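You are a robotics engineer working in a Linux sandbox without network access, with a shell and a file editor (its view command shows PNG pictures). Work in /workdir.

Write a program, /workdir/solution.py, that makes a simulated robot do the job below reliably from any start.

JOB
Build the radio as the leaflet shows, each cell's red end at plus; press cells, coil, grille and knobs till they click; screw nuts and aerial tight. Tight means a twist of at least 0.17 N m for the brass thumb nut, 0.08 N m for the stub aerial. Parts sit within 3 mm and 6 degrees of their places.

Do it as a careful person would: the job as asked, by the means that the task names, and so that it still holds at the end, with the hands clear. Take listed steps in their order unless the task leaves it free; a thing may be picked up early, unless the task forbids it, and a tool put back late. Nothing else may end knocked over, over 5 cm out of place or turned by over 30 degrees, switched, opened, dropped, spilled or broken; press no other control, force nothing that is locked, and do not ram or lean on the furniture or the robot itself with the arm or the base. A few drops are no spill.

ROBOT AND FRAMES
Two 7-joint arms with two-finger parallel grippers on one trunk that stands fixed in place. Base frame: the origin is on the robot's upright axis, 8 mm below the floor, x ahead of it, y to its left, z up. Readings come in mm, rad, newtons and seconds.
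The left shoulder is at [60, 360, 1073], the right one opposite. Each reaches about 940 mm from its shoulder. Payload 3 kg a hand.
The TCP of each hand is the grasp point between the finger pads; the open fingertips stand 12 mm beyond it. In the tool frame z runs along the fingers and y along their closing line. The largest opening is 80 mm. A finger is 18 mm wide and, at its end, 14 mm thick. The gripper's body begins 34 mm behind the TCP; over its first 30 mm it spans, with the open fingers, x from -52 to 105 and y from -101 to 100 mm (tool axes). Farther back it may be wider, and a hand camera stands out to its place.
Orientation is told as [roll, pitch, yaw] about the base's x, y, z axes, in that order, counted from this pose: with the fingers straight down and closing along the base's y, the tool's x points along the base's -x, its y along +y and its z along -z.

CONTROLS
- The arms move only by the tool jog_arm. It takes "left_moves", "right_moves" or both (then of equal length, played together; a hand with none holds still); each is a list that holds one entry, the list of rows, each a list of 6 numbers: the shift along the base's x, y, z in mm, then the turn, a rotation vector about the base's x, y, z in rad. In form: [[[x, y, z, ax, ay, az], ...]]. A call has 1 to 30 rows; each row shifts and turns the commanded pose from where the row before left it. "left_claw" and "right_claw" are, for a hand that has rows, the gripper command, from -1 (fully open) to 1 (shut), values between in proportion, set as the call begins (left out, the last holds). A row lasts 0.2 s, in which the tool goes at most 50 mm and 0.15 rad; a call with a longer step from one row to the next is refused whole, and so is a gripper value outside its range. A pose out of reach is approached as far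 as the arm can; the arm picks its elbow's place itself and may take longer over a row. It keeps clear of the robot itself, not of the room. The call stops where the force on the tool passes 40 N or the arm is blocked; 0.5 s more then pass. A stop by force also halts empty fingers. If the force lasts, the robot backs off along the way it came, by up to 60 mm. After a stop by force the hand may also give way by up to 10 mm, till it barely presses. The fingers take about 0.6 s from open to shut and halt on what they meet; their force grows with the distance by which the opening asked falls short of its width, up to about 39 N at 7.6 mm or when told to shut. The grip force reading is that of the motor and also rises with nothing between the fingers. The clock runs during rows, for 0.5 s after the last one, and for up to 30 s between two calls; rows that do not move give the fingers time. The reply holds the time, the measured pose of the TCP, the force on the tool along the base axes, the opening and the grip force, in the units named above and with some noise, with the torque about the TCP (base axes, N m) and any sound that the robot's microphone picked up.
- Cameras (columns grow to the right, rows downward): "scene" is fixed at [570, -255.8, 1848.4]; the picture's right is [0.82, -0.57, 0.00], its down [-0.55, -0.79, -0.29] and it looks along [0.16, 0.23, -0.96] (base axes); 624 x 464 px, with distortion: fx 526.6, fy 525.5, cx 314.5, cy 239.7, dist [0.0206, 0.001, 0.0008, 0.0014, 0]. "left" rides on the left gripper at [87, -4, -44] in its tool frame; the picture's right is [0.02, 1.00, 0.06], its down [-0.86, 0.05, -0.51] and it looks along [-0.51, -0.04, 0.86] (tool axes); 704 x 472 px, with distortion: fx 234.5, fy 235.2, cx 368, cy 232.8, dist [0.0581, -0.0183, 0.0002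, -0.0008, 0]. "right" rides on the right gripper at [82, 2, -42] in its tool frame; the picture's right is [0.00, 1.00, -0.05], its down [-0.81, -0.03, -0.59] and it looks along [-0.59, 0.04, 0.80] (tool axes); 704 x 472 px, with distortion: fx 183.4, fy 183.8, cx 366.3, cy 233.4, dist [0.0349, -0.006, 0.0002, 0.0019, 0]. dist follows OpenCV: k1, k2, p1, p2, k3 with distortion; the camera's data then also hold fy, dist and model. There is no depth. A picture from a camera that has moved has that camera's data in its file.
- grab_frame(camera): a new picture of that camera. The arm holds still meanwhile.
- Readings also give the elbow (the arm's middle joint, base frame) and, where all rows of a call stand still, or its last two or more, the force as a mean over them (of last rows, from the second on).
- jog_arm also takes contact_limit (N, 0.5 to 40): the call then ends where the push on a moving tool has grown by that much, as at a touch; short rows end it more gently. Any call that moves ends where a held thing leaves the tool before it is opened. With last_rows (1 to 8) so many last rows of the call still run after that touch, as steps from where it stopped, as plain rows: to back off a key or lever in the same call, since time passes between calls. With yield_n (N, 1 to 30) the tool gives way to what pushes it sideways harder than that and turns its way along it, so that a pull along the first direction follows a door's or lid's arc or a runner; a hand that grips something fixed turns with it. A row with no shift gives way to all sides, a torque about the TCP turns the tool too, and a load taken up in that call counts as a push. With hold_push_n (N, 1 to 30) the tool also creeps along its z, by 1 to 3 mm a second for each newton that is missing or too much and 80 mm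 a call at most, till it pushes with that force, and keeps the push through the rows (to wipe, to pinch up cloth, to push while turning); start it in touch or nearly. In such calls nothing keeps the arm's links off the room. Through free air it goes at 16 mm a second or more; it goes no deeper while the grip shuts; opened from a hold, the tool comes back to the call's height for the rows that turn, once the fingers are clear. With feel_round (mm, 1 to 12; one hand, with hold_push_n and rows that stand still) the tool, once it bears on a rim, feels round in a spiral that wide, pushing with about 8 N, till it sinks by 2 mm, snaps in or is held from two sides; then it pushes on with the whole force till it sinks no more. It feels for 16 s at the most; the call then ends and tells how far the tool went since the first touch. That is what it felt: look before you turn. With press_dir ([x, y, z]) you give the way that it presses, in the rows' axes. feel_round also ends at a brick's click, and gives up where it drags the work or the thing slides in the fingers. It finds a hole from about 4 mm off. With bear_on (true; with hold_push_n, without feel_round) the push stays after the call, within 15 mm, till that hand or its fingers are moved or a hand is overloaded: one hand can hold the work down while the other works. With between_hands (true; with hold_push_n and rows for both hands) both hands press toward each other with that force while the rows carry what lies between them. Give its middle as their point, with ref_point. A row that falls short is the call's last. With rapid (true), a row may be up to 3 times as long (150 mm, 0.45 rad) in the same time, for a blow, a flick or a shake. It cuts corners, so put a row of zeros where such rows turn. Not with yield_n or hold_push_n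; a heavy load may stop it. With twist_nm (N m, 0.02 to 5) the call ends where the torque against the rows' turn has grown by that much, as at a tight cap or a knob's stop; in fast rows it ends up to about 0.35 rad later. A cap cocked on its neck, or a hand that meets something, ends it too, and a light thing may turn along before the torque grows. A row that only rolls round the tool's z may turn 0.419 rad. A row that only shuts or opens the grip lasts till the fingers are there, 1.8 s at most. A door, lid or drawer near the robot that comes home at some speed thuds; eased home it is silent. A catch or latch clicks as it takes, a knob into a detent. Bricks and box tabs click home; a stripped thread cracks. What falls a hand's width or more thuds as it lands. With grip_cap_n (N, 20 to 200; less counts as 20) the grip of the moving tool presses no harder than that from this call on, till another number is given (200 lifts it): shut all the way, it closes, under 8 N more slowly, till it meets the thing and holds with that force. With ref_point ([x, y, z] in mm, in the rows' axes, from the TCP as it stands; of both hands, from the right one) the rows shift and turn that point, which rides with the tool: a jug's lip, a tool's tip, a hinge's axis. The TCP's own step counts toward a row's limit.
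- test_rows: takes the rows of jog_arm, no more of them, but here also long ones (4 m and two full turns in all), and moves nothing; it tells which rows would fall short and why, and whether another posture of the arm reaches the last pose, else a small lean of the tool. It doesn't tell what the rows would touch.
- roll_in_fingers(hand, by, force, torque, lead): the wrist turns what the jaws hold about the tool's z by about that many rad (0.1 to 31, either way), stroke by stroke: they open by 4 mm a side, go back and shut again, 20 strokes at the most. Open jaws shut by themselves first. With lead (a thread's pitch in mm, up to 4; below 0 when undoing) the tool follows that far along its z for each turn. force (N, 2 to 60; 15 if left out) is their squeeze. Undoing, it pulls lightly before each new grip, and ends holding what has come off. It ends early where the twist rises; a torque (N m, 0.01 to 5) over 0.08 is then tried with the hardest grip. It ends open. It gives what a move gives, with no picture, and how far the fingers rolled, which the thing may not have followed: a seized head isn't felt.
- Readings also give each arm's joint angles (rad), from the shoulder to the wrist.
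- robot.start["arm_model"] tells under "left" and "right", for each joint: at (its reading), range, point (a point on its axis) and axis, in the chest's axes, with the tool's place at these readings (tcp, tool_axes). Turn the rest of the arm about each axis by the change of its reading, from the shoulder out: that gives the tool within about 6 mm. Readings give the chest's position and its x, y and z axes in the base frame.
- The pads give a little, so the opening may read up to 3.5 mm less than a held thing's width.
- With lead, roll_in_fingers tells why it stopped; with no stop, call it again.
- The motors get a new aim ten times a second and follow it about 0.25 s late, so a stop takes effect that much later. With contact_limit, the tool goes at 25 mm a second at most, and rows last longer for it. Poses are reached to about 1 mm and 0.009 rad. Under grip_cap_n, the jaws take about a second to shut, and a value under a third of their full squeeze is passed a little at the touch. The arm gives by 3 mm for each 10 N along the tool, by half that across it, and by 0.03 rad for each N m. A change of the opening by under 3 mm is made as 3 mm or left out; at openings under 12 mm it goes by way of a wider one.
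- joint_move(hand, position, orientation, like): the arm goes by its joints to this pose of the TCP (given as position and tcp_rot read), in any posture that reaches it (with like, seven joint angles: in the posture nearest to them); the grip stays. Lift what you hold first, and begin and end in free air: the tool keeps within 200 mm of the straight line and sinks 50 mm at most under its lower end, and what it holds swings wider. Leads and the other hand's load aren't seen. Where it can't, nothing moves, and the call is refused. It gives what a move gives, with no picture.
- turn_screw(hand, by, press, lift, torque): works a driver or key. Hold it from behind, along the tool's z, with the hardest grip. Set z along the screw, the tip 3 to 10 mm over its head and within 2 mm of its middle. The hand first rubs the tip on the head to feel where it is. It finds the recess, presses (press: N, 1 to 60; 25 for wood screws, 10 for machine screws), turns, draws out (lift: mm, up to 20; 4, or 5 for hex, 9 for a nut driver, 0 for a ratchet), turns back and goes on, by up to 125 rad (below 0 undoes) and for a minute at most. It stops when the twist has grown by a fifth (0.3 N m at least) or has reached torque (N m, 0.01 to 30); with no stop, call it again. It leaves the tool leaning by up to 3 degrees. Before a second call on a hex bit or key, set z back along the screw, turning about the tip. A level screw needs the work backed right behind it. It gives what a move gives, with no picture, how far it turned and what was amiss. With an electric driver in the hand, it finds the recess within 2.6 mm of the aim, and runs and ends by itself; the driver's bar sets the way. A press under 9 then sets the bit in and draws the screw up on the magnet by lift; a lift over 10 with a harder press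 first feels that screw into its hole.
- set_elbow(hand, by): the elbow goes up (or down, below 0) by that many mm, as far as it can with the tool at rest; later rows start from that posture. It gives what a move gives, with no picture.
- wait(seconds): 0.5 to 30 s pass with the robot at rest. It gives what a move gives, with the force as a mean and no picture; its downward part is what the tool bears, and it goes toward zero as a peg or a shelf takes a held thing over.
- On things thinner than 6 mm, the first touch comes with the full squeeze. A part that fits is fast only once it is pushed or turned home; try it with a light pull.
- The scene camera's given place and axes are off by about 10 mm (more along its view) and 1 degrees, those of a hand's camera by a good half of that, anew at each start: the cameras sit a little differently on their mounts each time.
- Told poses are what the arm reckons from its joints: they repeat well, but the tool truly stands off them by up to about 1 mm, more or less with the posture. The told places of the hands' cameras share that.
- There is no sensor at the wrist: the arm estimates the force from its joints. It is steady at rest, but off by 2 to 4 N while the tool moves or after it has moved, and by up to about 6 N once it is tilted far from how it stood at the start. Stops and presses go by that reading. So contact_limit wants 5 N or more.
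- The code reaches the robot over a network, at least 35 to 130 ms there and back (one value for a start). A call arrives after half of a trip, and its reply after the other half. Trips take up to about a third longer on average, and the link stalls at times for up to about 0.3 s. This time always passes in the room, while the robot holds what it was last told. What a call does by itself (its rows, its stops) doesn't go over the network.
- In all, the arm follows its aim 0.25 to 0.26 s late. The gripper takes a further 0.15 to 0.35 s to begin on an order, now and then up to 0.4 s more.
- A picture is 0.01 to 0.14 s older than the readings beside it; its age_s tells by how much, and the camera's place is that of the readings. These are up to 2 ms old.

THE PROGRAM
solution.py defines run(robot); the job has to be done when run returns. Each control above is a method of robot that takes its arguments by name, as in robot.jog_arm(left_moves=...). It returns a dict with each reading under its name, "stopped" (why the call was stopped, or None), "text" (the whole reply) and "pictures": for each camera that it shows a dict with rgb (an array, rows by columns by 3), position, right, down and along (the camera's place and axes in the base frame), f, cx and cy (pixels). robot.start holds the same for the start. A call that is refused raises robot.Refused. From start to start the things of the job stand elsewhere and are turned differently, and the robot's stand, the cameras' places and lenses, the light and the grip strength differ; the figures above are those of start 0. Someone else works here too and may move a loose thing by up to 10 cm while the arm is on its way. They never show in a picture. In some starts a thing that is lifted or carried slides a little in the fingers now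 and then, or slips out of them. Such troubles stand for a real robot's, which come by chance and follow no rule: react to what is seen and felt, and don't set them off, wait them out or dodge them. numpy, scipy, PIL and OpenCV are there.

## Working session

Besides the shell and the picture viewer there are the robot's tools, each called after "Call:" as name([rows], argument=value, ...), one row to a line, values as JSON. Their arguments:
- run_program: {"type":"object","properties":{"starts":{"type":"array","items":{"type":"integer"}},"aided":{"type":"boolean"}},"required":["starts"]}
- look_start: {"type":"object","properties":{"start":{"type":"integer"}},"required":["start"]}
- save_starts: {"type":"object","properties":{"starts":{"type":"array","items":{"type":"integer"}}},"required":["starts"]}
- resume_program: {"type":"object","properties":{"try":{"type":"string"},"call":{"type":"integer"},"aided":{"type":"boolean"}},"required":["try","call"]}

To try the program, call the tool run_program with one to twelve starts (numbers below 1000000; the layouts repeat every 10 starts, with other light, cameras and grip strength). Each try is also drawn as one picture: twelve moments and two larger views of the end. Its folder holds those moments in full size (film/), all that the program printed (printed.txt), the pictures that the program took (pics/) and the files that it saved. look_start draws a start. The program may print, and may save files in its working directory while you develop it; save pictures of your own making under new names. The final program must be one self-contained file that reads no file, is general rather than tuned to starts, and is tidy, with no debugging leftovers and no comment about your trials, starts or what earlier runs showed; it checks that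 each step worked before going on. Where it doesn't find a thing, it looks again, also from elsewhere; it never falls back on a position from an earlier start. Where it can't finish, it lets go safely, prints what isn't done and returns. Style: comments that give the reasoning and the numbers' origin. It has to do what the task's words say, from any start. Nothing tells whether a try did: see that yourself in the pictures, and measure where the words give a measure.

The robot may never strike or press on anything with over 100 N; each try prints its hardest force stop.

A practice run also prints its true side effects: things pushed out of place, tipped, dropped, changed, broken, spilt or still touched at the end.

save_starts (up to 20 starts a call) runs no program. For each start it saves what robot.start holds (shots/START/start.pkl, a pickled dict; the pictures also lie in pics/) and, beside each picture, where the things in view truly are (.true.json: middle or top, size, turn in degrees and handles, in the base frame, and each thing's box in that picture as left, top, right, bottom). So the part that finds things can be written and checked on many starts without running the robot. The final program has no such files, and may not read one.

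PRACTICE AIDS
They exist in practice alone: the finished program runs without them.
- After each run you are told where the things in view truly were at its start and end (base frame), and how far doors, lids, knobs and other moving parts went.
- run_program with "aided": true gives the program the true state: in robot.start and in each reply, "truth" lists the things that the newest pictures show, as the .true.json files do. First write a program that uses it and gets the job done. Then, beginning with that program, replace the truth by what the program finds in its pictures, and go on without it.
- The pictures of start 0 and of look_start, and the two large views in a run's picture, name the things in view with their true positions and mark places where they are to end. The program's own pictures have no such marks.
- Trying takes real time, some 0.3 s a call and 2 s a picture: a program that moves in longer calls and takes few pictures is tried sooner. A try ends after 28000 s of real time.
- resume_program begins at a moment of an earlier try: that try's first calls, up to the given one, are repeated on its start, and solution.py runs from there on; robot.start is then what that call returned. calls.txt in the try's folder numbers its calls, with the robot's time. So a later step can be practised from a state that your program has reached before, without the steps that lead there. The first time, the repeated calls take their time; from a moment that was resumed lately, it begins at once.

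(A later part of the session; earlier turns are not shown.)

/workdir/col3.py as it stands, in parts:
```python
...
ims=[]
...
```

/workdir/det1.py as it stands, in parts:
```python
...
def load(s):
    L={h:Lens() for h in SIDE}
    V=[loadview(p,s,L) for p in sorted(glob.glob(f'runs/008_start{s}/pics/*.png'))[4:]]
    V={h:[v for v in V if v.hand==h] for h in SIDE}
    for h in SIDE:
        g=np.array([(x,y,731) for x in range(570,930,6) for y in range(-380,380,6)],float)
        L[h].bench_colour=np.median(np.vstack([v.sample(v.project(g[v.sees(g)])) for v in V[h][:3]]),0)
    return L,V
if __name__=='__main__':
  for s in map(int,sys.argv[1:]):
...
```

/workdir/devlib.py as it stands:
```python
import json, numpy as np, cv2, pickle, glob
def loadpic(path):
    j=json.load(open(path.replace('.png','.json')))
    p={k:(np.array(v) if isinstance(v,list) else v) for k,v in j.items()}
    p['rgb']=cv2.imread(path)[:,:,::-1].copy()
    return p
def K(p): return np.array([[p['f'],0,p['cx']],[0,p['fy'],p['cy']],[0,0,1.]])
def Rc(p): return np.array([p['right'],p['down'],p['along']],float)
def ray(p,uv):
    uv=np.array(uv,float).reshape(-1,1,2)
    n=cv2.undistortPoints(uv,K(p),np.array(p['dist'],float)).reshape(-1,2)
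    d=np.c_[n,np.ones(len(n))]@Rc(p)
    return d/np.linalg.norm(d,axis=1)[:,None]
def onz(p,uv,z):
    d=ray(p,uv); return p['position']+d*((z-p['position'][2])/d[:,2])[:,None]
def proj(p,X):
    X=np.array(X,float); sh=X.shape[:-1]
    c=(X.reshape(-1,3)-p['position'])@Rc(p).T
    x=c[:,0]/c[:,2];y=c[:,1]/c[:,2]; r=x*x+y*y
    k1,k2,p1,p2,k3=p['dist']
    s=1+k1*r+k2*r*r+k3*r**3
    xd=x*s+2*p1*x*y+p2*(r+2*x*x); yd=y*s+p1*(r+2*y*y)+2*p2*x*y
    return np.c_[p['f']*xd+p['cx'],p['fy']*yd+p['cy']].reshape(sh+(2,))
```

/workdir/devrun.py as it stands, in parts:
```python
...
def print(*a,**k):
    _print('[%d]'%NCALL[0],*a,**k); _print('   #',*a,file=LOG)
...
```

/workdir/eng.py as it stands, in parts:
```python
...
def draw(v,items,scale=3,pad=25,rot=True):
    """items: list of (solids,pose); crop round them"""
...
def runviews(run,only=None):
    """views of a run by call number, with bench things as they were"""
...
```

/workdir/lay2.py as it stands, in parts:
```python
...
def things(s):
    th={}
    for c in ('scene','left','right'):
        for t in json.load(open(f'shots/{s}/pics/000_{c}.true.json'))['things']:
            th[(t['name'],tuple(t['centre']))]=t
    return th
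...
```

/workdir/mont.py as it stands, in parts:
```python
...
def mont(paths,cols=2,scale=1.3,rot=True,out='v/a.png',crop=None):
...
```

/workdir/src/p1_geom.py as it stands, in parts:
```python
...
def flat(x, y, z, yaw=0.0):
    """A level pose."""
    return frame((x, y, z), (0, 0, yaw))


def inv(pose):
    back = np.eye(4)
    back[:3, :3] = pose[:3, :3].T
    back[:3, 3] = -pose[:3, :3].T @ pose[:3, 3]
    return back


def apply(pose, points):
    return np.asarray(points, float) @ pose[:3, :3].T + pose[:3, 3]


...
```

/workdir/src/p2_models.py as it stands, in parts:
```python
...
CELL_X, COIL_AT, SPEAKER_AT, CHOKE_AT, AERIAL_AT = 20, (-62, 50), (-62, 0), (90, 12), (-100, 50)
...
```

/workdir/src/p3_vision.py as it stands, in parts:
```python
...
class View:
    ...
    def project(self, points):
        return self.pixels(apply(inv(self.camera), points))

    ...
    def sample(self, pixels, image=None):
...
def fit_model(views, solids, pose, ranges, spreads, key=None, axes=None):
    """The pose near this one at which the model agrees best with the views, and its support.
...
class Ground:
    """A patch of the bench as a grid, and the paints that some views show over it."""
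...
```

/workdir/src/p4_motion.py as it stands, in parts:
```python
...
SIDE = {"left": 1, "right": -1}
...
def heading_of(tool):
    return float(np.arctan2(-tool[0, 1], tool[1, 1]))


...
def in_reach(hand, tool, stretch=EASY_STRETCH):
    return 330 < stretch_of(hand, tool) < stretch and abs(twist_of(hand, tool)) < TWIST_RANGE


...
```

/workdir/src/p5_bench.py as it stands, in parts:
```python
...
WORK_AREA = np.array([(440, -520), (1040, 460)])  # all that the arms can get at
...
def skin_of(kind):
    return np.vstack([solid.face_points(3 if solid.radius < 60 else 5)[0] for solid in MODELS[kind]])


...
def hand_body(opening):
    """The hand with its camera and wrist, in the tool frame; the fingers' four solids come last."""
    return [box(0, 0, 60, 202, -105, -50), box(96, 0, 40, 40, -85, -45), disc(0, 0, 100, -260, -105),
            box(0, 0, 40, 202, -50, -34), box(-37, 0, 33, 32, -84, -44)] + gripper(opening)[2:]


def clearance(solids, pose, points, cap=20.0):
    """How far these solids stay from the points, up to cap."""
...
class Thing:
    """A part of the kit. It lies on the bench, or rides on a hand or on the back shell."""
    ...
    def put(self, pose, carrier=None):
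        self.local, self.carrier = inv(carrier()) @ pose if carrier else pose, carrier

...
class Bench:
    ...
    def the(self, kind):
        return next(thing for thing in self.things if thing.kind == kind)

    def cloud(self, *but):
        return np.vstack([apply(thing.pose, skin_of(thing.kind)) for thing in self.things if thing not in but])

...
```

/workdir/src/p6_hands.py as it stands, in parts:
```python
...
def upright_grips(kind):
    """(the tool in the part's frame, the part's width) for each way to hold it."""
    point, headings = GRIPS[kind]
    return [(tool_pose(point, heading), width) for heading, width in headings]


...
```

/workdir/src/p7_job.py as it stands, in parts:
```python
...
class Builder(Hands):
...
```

```bash
cd /workdir && head -12 runs/010_start3/printed.txt; grep -E '^(10[7-9]|11[0-4]|152|196|225|246) ' runs/010_start3/log.txt | cut -c1-330; cat > show.py <<'EOF'
from eng import *; from mont import mont; import sys
def show(run,ns,kinds=None,size=640,cols=3,raw=False,pad=25):
    V=runviews(run); ims=[]
    for n in ns:
        k=min(V,key=lambda m:abs(m-n)); v=V[k]
        if raw or not v.things: im=cv2.rotate(cv2.imread(v.path),cv2.ROTATE_180); im=cv2.resize(im,None,fx=size/704,fy=size/704,interpolation=cv2.INTER_CUBIC)
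        else: im=draw(v,[(t.solids,t.pose) for t in v.things if (t.kind in kinds if kinds else t.held or t.fitted or t.kind=='back')],size,pad)
        cv2.putText(im,str(k),(3,16),0,.6,(0,255,255),2); ims.append(im)
    mont(ims,cols,1,rot=False)
if __name__=='__main__':
    a=sys.argv; o=dict(x.split('=') for x in a[2:] if '=' in x)
    show(a[1],[int(x) for x in a[2:] if '=' not in x],o['k'].split(',') if 'k' in o else None,int(o.get('s',640)),int(o.get('c',3)),'raw' in o,int(o.get('p',25)))
EOF
python3 show.py 010 102 128 146 172 192 200 219 229 244 raw=1
```

```text
[33] right calibrated [-3.3  5.2  1.1] [668.4  46.3 736.5] 0.81
[46] left calibrated [-1.8 -2.8 -0.6] [669.2  47.1 735.2] 0.83
[46] found 15
[46] snap
[46] coil costs [inf inf]
[60]   took coil width 15.5 opening 14.7 grip 28.0
[65]   hold [ 0.08 -0.01 -0.  ] [ 0.    -0.001  0.   ] sup 0.73
[65]   shell [ 0.05  0.18 -0.04] 0.81
[66]   hover [ 0.1 -0.  17.1]
[67]   lowered True [ 0.5 -0.   8.7] [ 1.5 -0.5 -0.2] ose now lies on the row's line, as far along as the tool got
[73]   touch axis z 20.0 [ 0.9 -1.7 -1.3]
[74]    press 19.9 [ 0.7 -1.9  1.6] 
107 jog_arm left 2r [0.28, 0.33, -0.09, -0.0, 0.0, 0.0] {} -> 145.9 [712.0, 28.4, 774.1] rpy [0.0, 0.002, -1.571] F [0.9, -0.7, -0.7] T [-0.04, 0.17, 0.14] op 16.6 g 28.6 
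108 jog_arm left 22r [0.0, 0.0, -22.0, -0.0, 0.0, 0.0] {'contact_limit': 6} -> 148.4 [712.3, 28.1, 768.3] rpy [0.0, 0.002, -1.571] F [-0.1, 0.0, 0.4] T [-0.03, 0.12, 0.1] op 16.6 g 28.2 stopped in row 10 (left hand): the force on the tool changed by as much as was asked; the commanded pose now lies on the row's line, as far alon
109 jog_arm left 1r [0.0, 0.0, 0.0, 0.0, 0.0, 0.0] {'left_claw': 0.4375} -> 149.9 [712.3, 28.1, 768.3] rpy [0.0, 0.002, -1.571] F [-0.3, -0.2, 0.6] T [0.01, 0.13, 0.13] op 22.7 g 0.1 
110 jog_arm left 1r [0.0, 0.0, 25.0, 0.0, 0.0, 0.0] {} -> 150.8 [711.8, 28.4, 794.3] rpy [0.0, 0.0, -1.571] F [1.3, 0.6, -0.4] T [-0.09, 0.24, -0.08] op 22.7 g 0.0 
111 jog_arm left 1r [0.0, 0.0, 0.0, 0.0, 0.0, 0.0] {} -> 151.6 [711.7, 28.3, 794.0] rpy [0.0, 0.002, -1.571] F [1.3, 0.6, -0.8] T [-0.08, 0.25, -0.08] op 22.7 g 0.2 
112 grab_frame left  {'camera': 'left'} -> 
113 jog_arm left 1r [0.0, 0.0, 0.0, 0.0, 0.0, 0.0] {'left_claw': 1.0} -> 153.0 [711.7, 28.3, 793.9] rpy [0.0, 0.002, -1.571] F [1.3, 0.7, -0.7] T [-0.1, 0.24, -0.07] op 0.0 g 21.5 
114 jog_arm left 30r [0.0, 0.0, -30.0, 0.0, 0.0, 0.0] {'contact_limit': 6} -> 156.6 [712.5, 28.2, 783.0] rpy [0.0, 0.002, -1.571] F [2.5, -0.8, 0.5] T [0.2, 0.33, 0.23] op 0.0 g 21.9 stopped in row 15 (left hand): the force on the tool changed by as much as was asked; the commanded pose now lies on the row's line, as far along a
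152 jog_arm left 22r [0.0, 0.0, -22.0, 0.0, 0.0, 0.0] {'contact_limit': 6} -> 197.5 [677.2, 27.5, 771.5] rpy [0.0, -0.002, -1.574] F [1.6, -0.4, -1.1] T [-0.08, 0.2, 0.15] op 16.3 g 28.1 stopped in row 7 (left hand): the force on the tool changed by as much as was asked; the commanded pose now lies on the row's line, as far alon
196 jog_arm right 12r [0.0, 0.0, -12.0, 0.0, 0.0, 0.0] {'contact_limit': 6} -> 248.8 [680.5, -44.8, 767.5] rpy [0.0, -0.006, -1.578] F [0.5, 0.0, -0.4] T [0.1, -0.12, 0.04] op 23.7 g 28.2 stopped in row 11 (right hand): the force on the tool changed by as much as was asked; the commanded pose now lies on the row's line, as far a
225 jog_arm left 18r [0.0, 0.0, -17.5, 0.0, -0.0, -0.0] {'contact_limit': 6} -> 282.6 [671.9, 107.2, 777.5] rpy [0.002, 0.007, -0.517] F [2.8, -1.5, -0.2] T [0.11, 0.26, 0.19] op 54.7 g 27.9 stopped in row 12 (left hand): the force on the tool changed by as much as was asked; the commanded pose now lies on the row's line, as far
246 jog_arm left 13r [0.0, 0.0, -13.0, 0.0, 0.0, 0.0] {'contact_limit': 6} -> 305.9 [635.5, 33.5, 772.0] rpy [0.0, 0.005, 0.014] F [2.0, -1.2, -0.7] T [0.01, 0.2, 0.1] op 17.0 g 27.8 stopped in row 9 (left hand): the force on the tool changed by as much as was asked; the commanded pose now lies on the row's line, as far along as
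```

View /workdir/v/a.png

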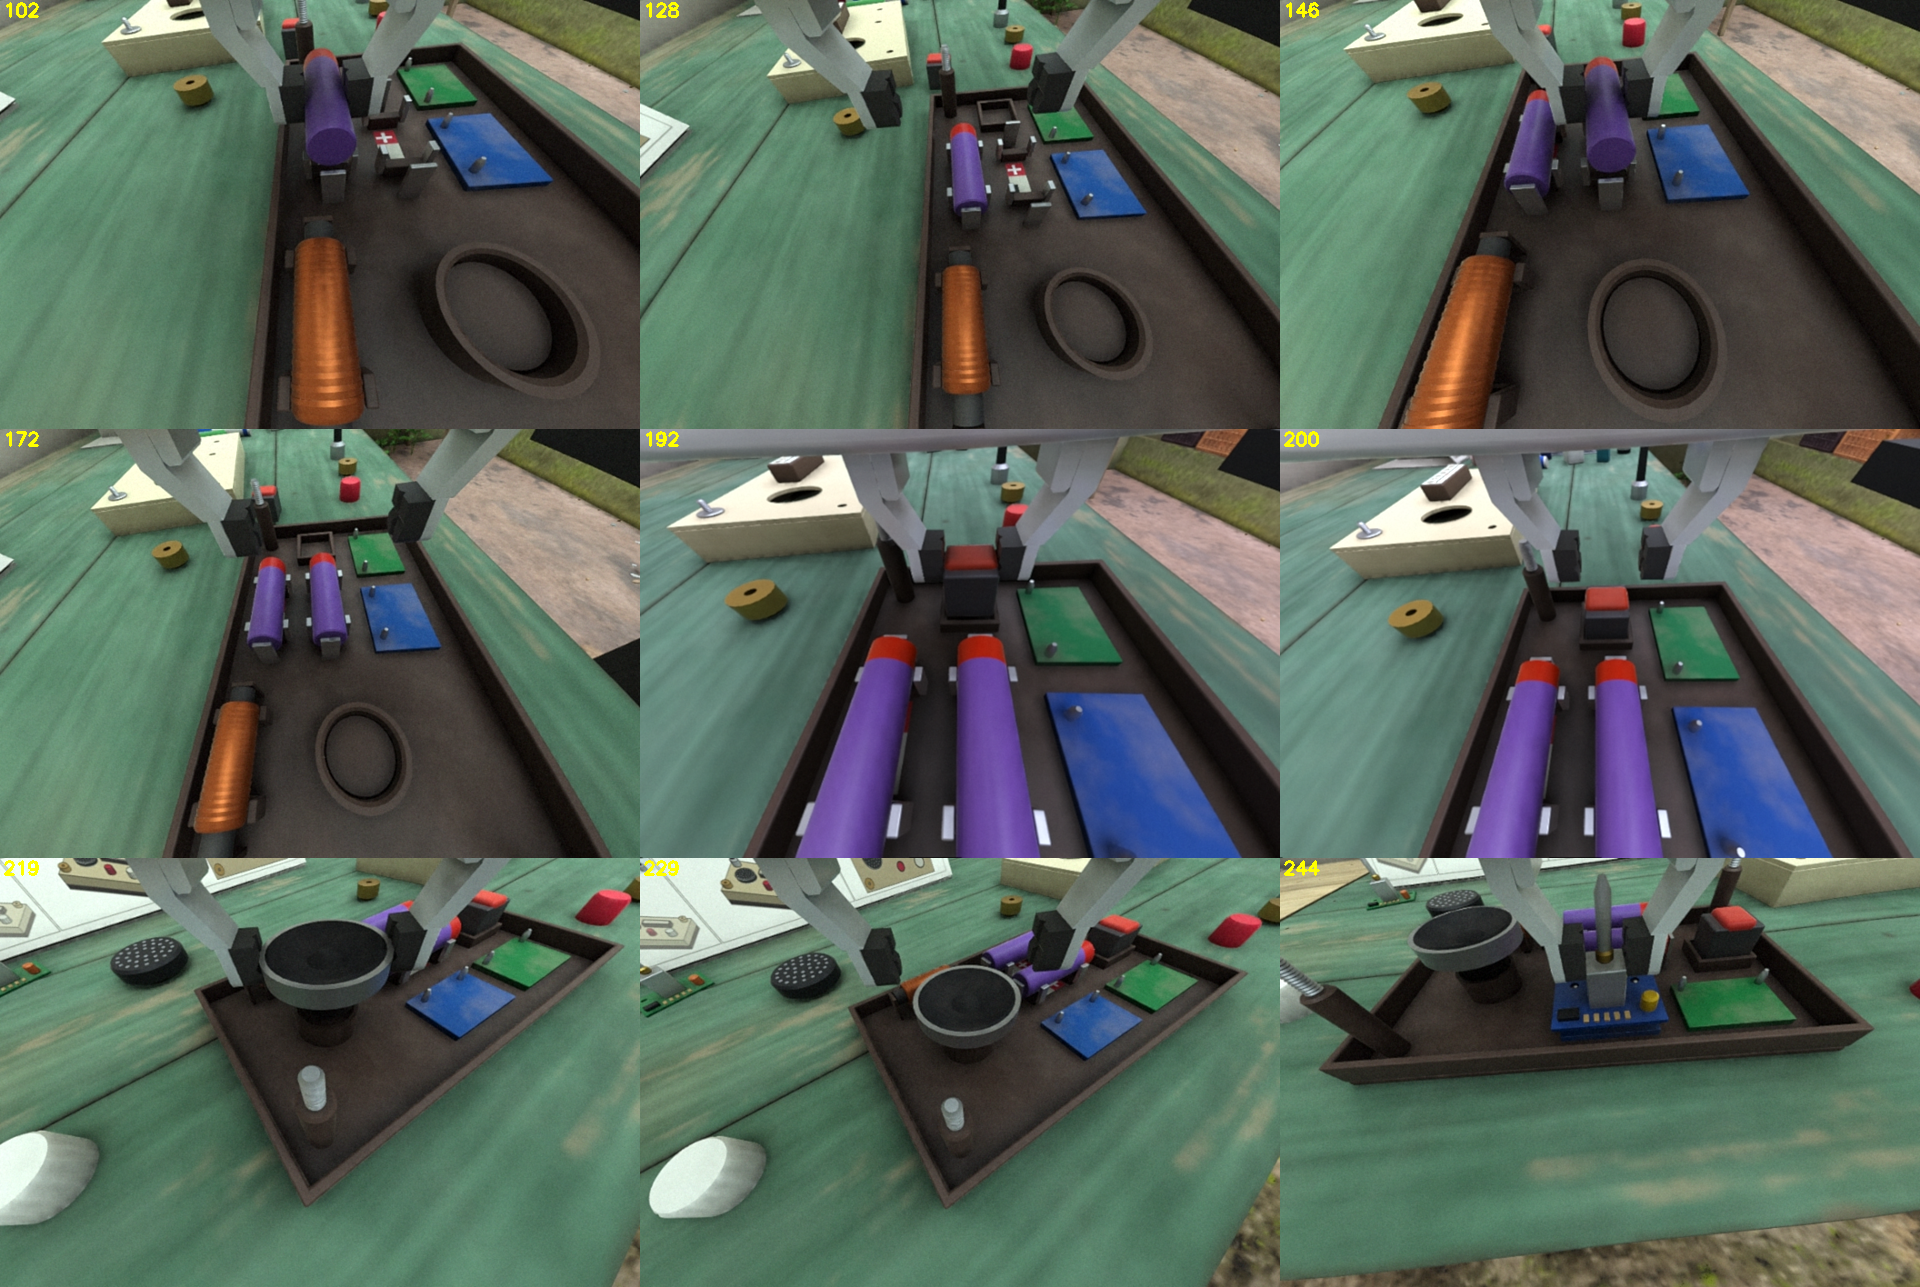

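View /workdir/runs/010_start3/film.png

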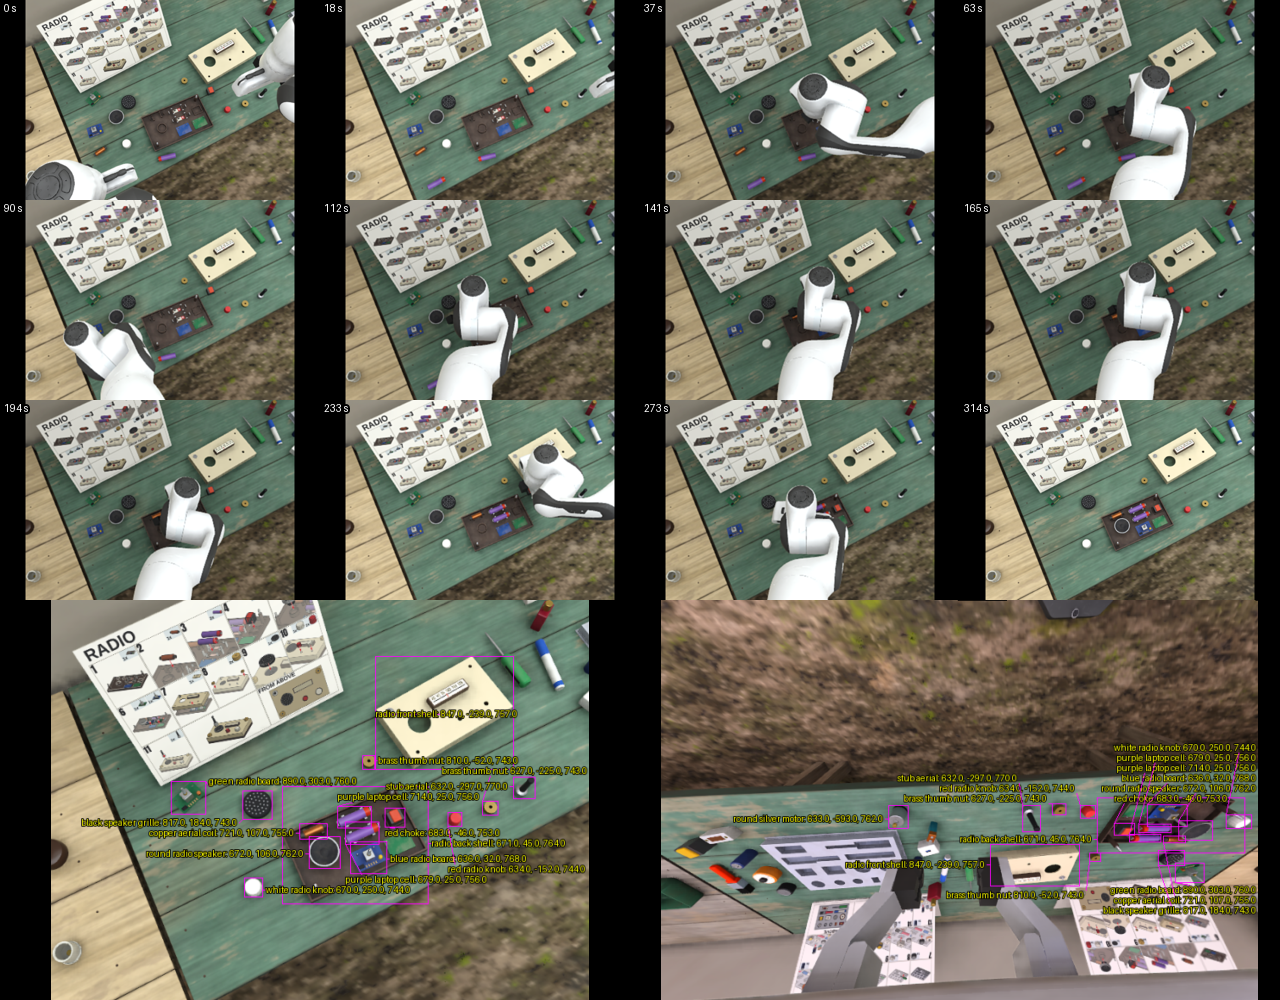

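```bash
cd /workdir && sed -n 12,26p runs/010_start3/printed.txt; ls runs/010_start3/film
```

```text
[74]    press 19.9 [ 0.7 -1.9  1.6] 
[75]    press 19.9 [-0.5 -0.4  3.7] 
[76]    press 19.9 [-1.1 -0.5  7. ] 
[77]    press 19.8 [-1.2 -0.3  8.4] 
[78]    press 19.8 [-2.7  0.4 10.6] 
[79]    press 19.8 [-4.4  2.6 14.5] 
[80]    press 19.8 [-5.6  3.2 16.7] heard: snap
[81]    press 19.8 [-7.2  3.8 20. ] 
[82]    press 19.8 [-8.2  4.3 22.1] 
[83]    press 19.8 [-10.1   5.1  25.8] 
[87] snap
[87] cell costs [2.1 inf]
[97]   took cell width 17.5 opening 16.6 grip 28.1
[102]   hold [-0.31  0.15 -0.14] [-0.    -0.002  0.001] sup 0.75
[102]   shell [ 0.02 -0.24  0.01] 0.84
00_0s.png
01_18s.png
02_37s.png
03_63s.png
04_90s.png
05_112s.png
06_141s.png
07_165s.png
08_194s.png
09_233s.png
10_273s.png
11_314s.png
```

```bash
cd /workdir && cat > t.py <<'EOF'
from eng import *; from mont import mont
V=runviews('010'); ims=[]
for n in (65,102,146,192,219,244):
    v=V[n]; t=[t for t in v.things if t.held][0]
    pose, support = fit_model([v], t.solids, t.pose, (2, 0, 2), (1, 1, 1, 0.02, 0.01, 0.03), t, v.tool)
    change = inv(v.tool) @ pose @ inv(t.pose)@v.tool
    print(n,t.kind,np.round(change[:3, 3], 2), np.round(Rotation.from_matrix(change[:3, :3]).as_rotvec(), 3), "sup %.2f" % support)
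    v.others=[]; ims.append(draw(v,[(t.solids,pose)],520,12))
mont(ims,3,1,rot=False)
EOF
python3 t.py
```

```text
65 coil [ 0.17 -0.2  -0.14] [ 0.    -0.008  0.008] sup 0.75
102 cell [ 0.24  0.24 -0.63] [-0.     0.003 -0.   ] sup 0.79
146 cell [ 0.49 -0.02  2.01] [0.    0.011 0.002] sup 0.78
192 choke [-0.28 -0.02  0.52] [-0.004  0.022  0.005] sup 0.79
219 speaker [ 0.39 -0.03 -0.25] [ 0.004 -0.005  0.   ] sup 0.85
244 blue board [-0.88 -0.17  2.09] [ 0.022 -0.04  -0.021] sup 0.48
```

View /workdir/v/a.png

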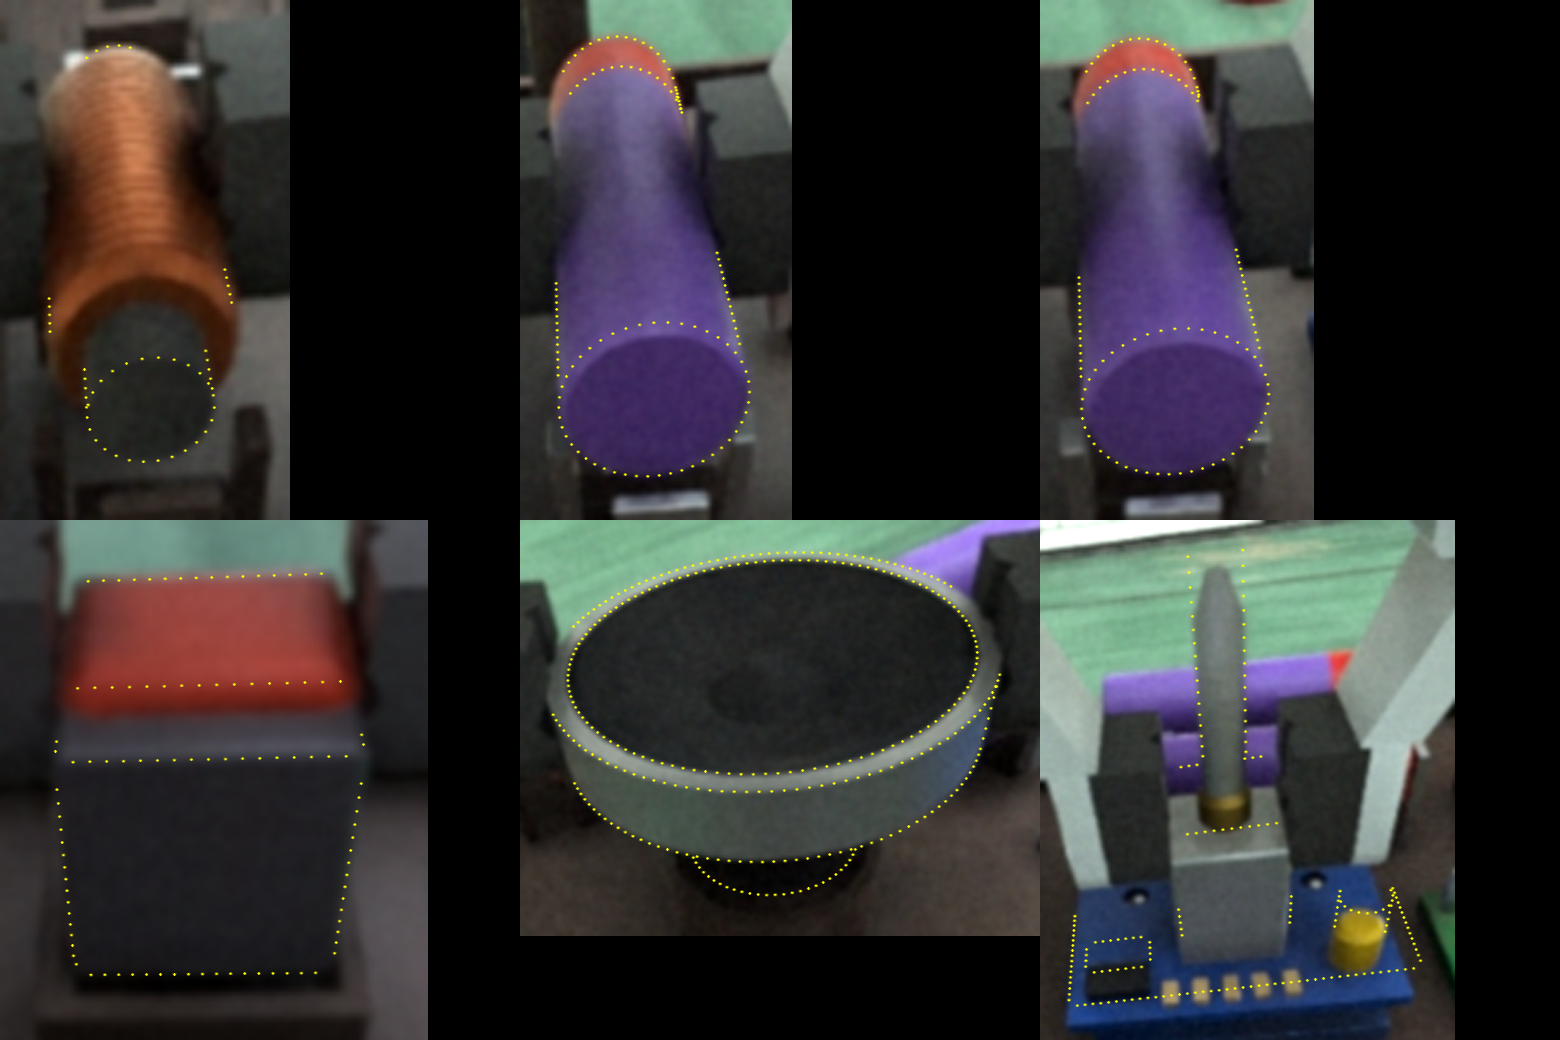

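```bash
cd /workdir && sed -i 's/p\[1-5\]/p[1-7]/' eng.py && cat >> eng.py <<'EOF'
class _FakeRobot:
    start={h+k:v for h in SIDE for k,v in (('_position',[450,470*SIDE[h],1020]),('_tcp_rot',[0,0,0]),('_opening',80))}
def snapB(run,n):
    import pickle
    d=pickle.load(open(glob.glob(f'/workdir/runs/{run}*/snap{n:04d}.pkl')[0],'rb')); B=Builder(_FakeRobot()); b=B.bench
    B.arms.aim=d['aim']; b.level=d['level']; b.clutter=d['clutter']; b.bare=d['bare']; b.ground=Ground([],*WORK_AREA,b.level,5)
    for k,p,f in d['things']:
        t=Thing(k,p); b.things.append(t)
        if f and k!='back': t.fitted=True; t.put(p,lambda: b.things[0].pose)
    return B
EOF
cat > t.py <<'EOF'
from eng import *
B=snapB('010',172); b=B.bench; t=b.the('choke'); back=b.things[0]
for g,w in upright_grips('choke'):
    for nm,T,o in (('pick',t.pose@g,w+14),('seat',back.pose@flat(*CHOKE_AT,4)@g,w+5)):
        print(nm,round(heading_of(T),2),in_reach('right',T),[(x.kind,round(clearance(hand_body(o),T,apply(x.pose,skin_of(x.kind))),1)) for x in b.things if x is not t and clearance(hand_body(o),T,apply(x.pose,skin_of(x.kind)))<6])
print(len(b.clutter),len(b.cloud()))
im=np.zeros(b.bare.shape+(3,),np.uint8); im[b.bare]=(0,120,0)
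ij=np.round((b.clutter[:,:2]-WORK_AREA[0])/5).astype(int); im[ij[:,0],ij[:,1],2]=np.clip(80+b.clutter[:,2]-b.level,0,255)
cv2.imwrite('v/a.png',cv2.resize(im[::-1,::-1],None,fx=3,fy=3,interpolation=0))
EOF
python3 t.py
```

```text
pick 1.45 True [('front', np.float64(-0.7))]
seat -1.57 False [('back', np.float64(-3.0))]
pick -1.69 False [('front', np.float64(-0.7))]
seat 1.57 True [('back', np.float64(-3.0))]
pick 3.02 True [('back', np.float64(3.6))]
seat -0.0 True [('back', np.float64(3.0)), ('cell', np.float64(-0.3))]
pick -0.12 True [('back', np.float64(3.6))]
seat 3.14 True [('back', np.float64(3.0)), ('cell', np.float64(-0.3))]
1823 19521
```

View /workdir/v/a.png

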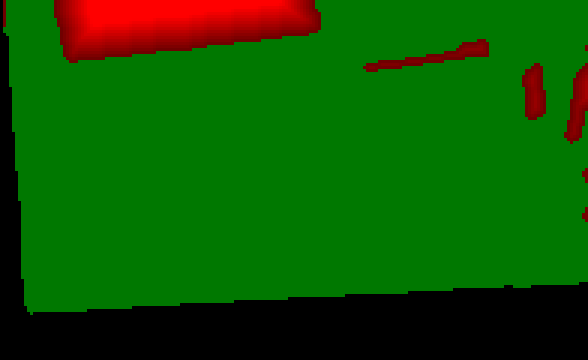

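```bash
cd /workdir && cat > t.py <<'EOF'
from eng import *; from mont import mont
V=runviews('010'); ims=[]
for n,x in ((200,9),(112,9)):
    v=V[n]; o=v.hand_solids[2].pose[1,3]; o=abs(o)-7
    ys,zs=np.meshgrid(np.arange(-55,55,.125),np.arange(-40,20,.125))
    P=np.stack([0*ys+x,ys,zs],-1); im=np.clip(v.sample(v.project(apply(v.tool,P)))[...,::-1]*1.3,0,255).astype(np.uint8).copy()
    for z in range(-30,20,10): cv2.line(im,(0,(z+40)*8),(880,(z+40)*8),(0,255,255),1); cv2.putText(im,str(z),(0,(z+40)*8),0,.5,(0,255,255),1)
    for s in(-1,1):
        for d in (0,10,20,30): c=int((s*(o+d)+55)*8); cv2.line(im,(c,0),(c,480),(0,0,255),1)
    ims.append(im)
mont(ims,2,1,rot=False)
EOF
python3 t.py
```

```text
(no output)
```

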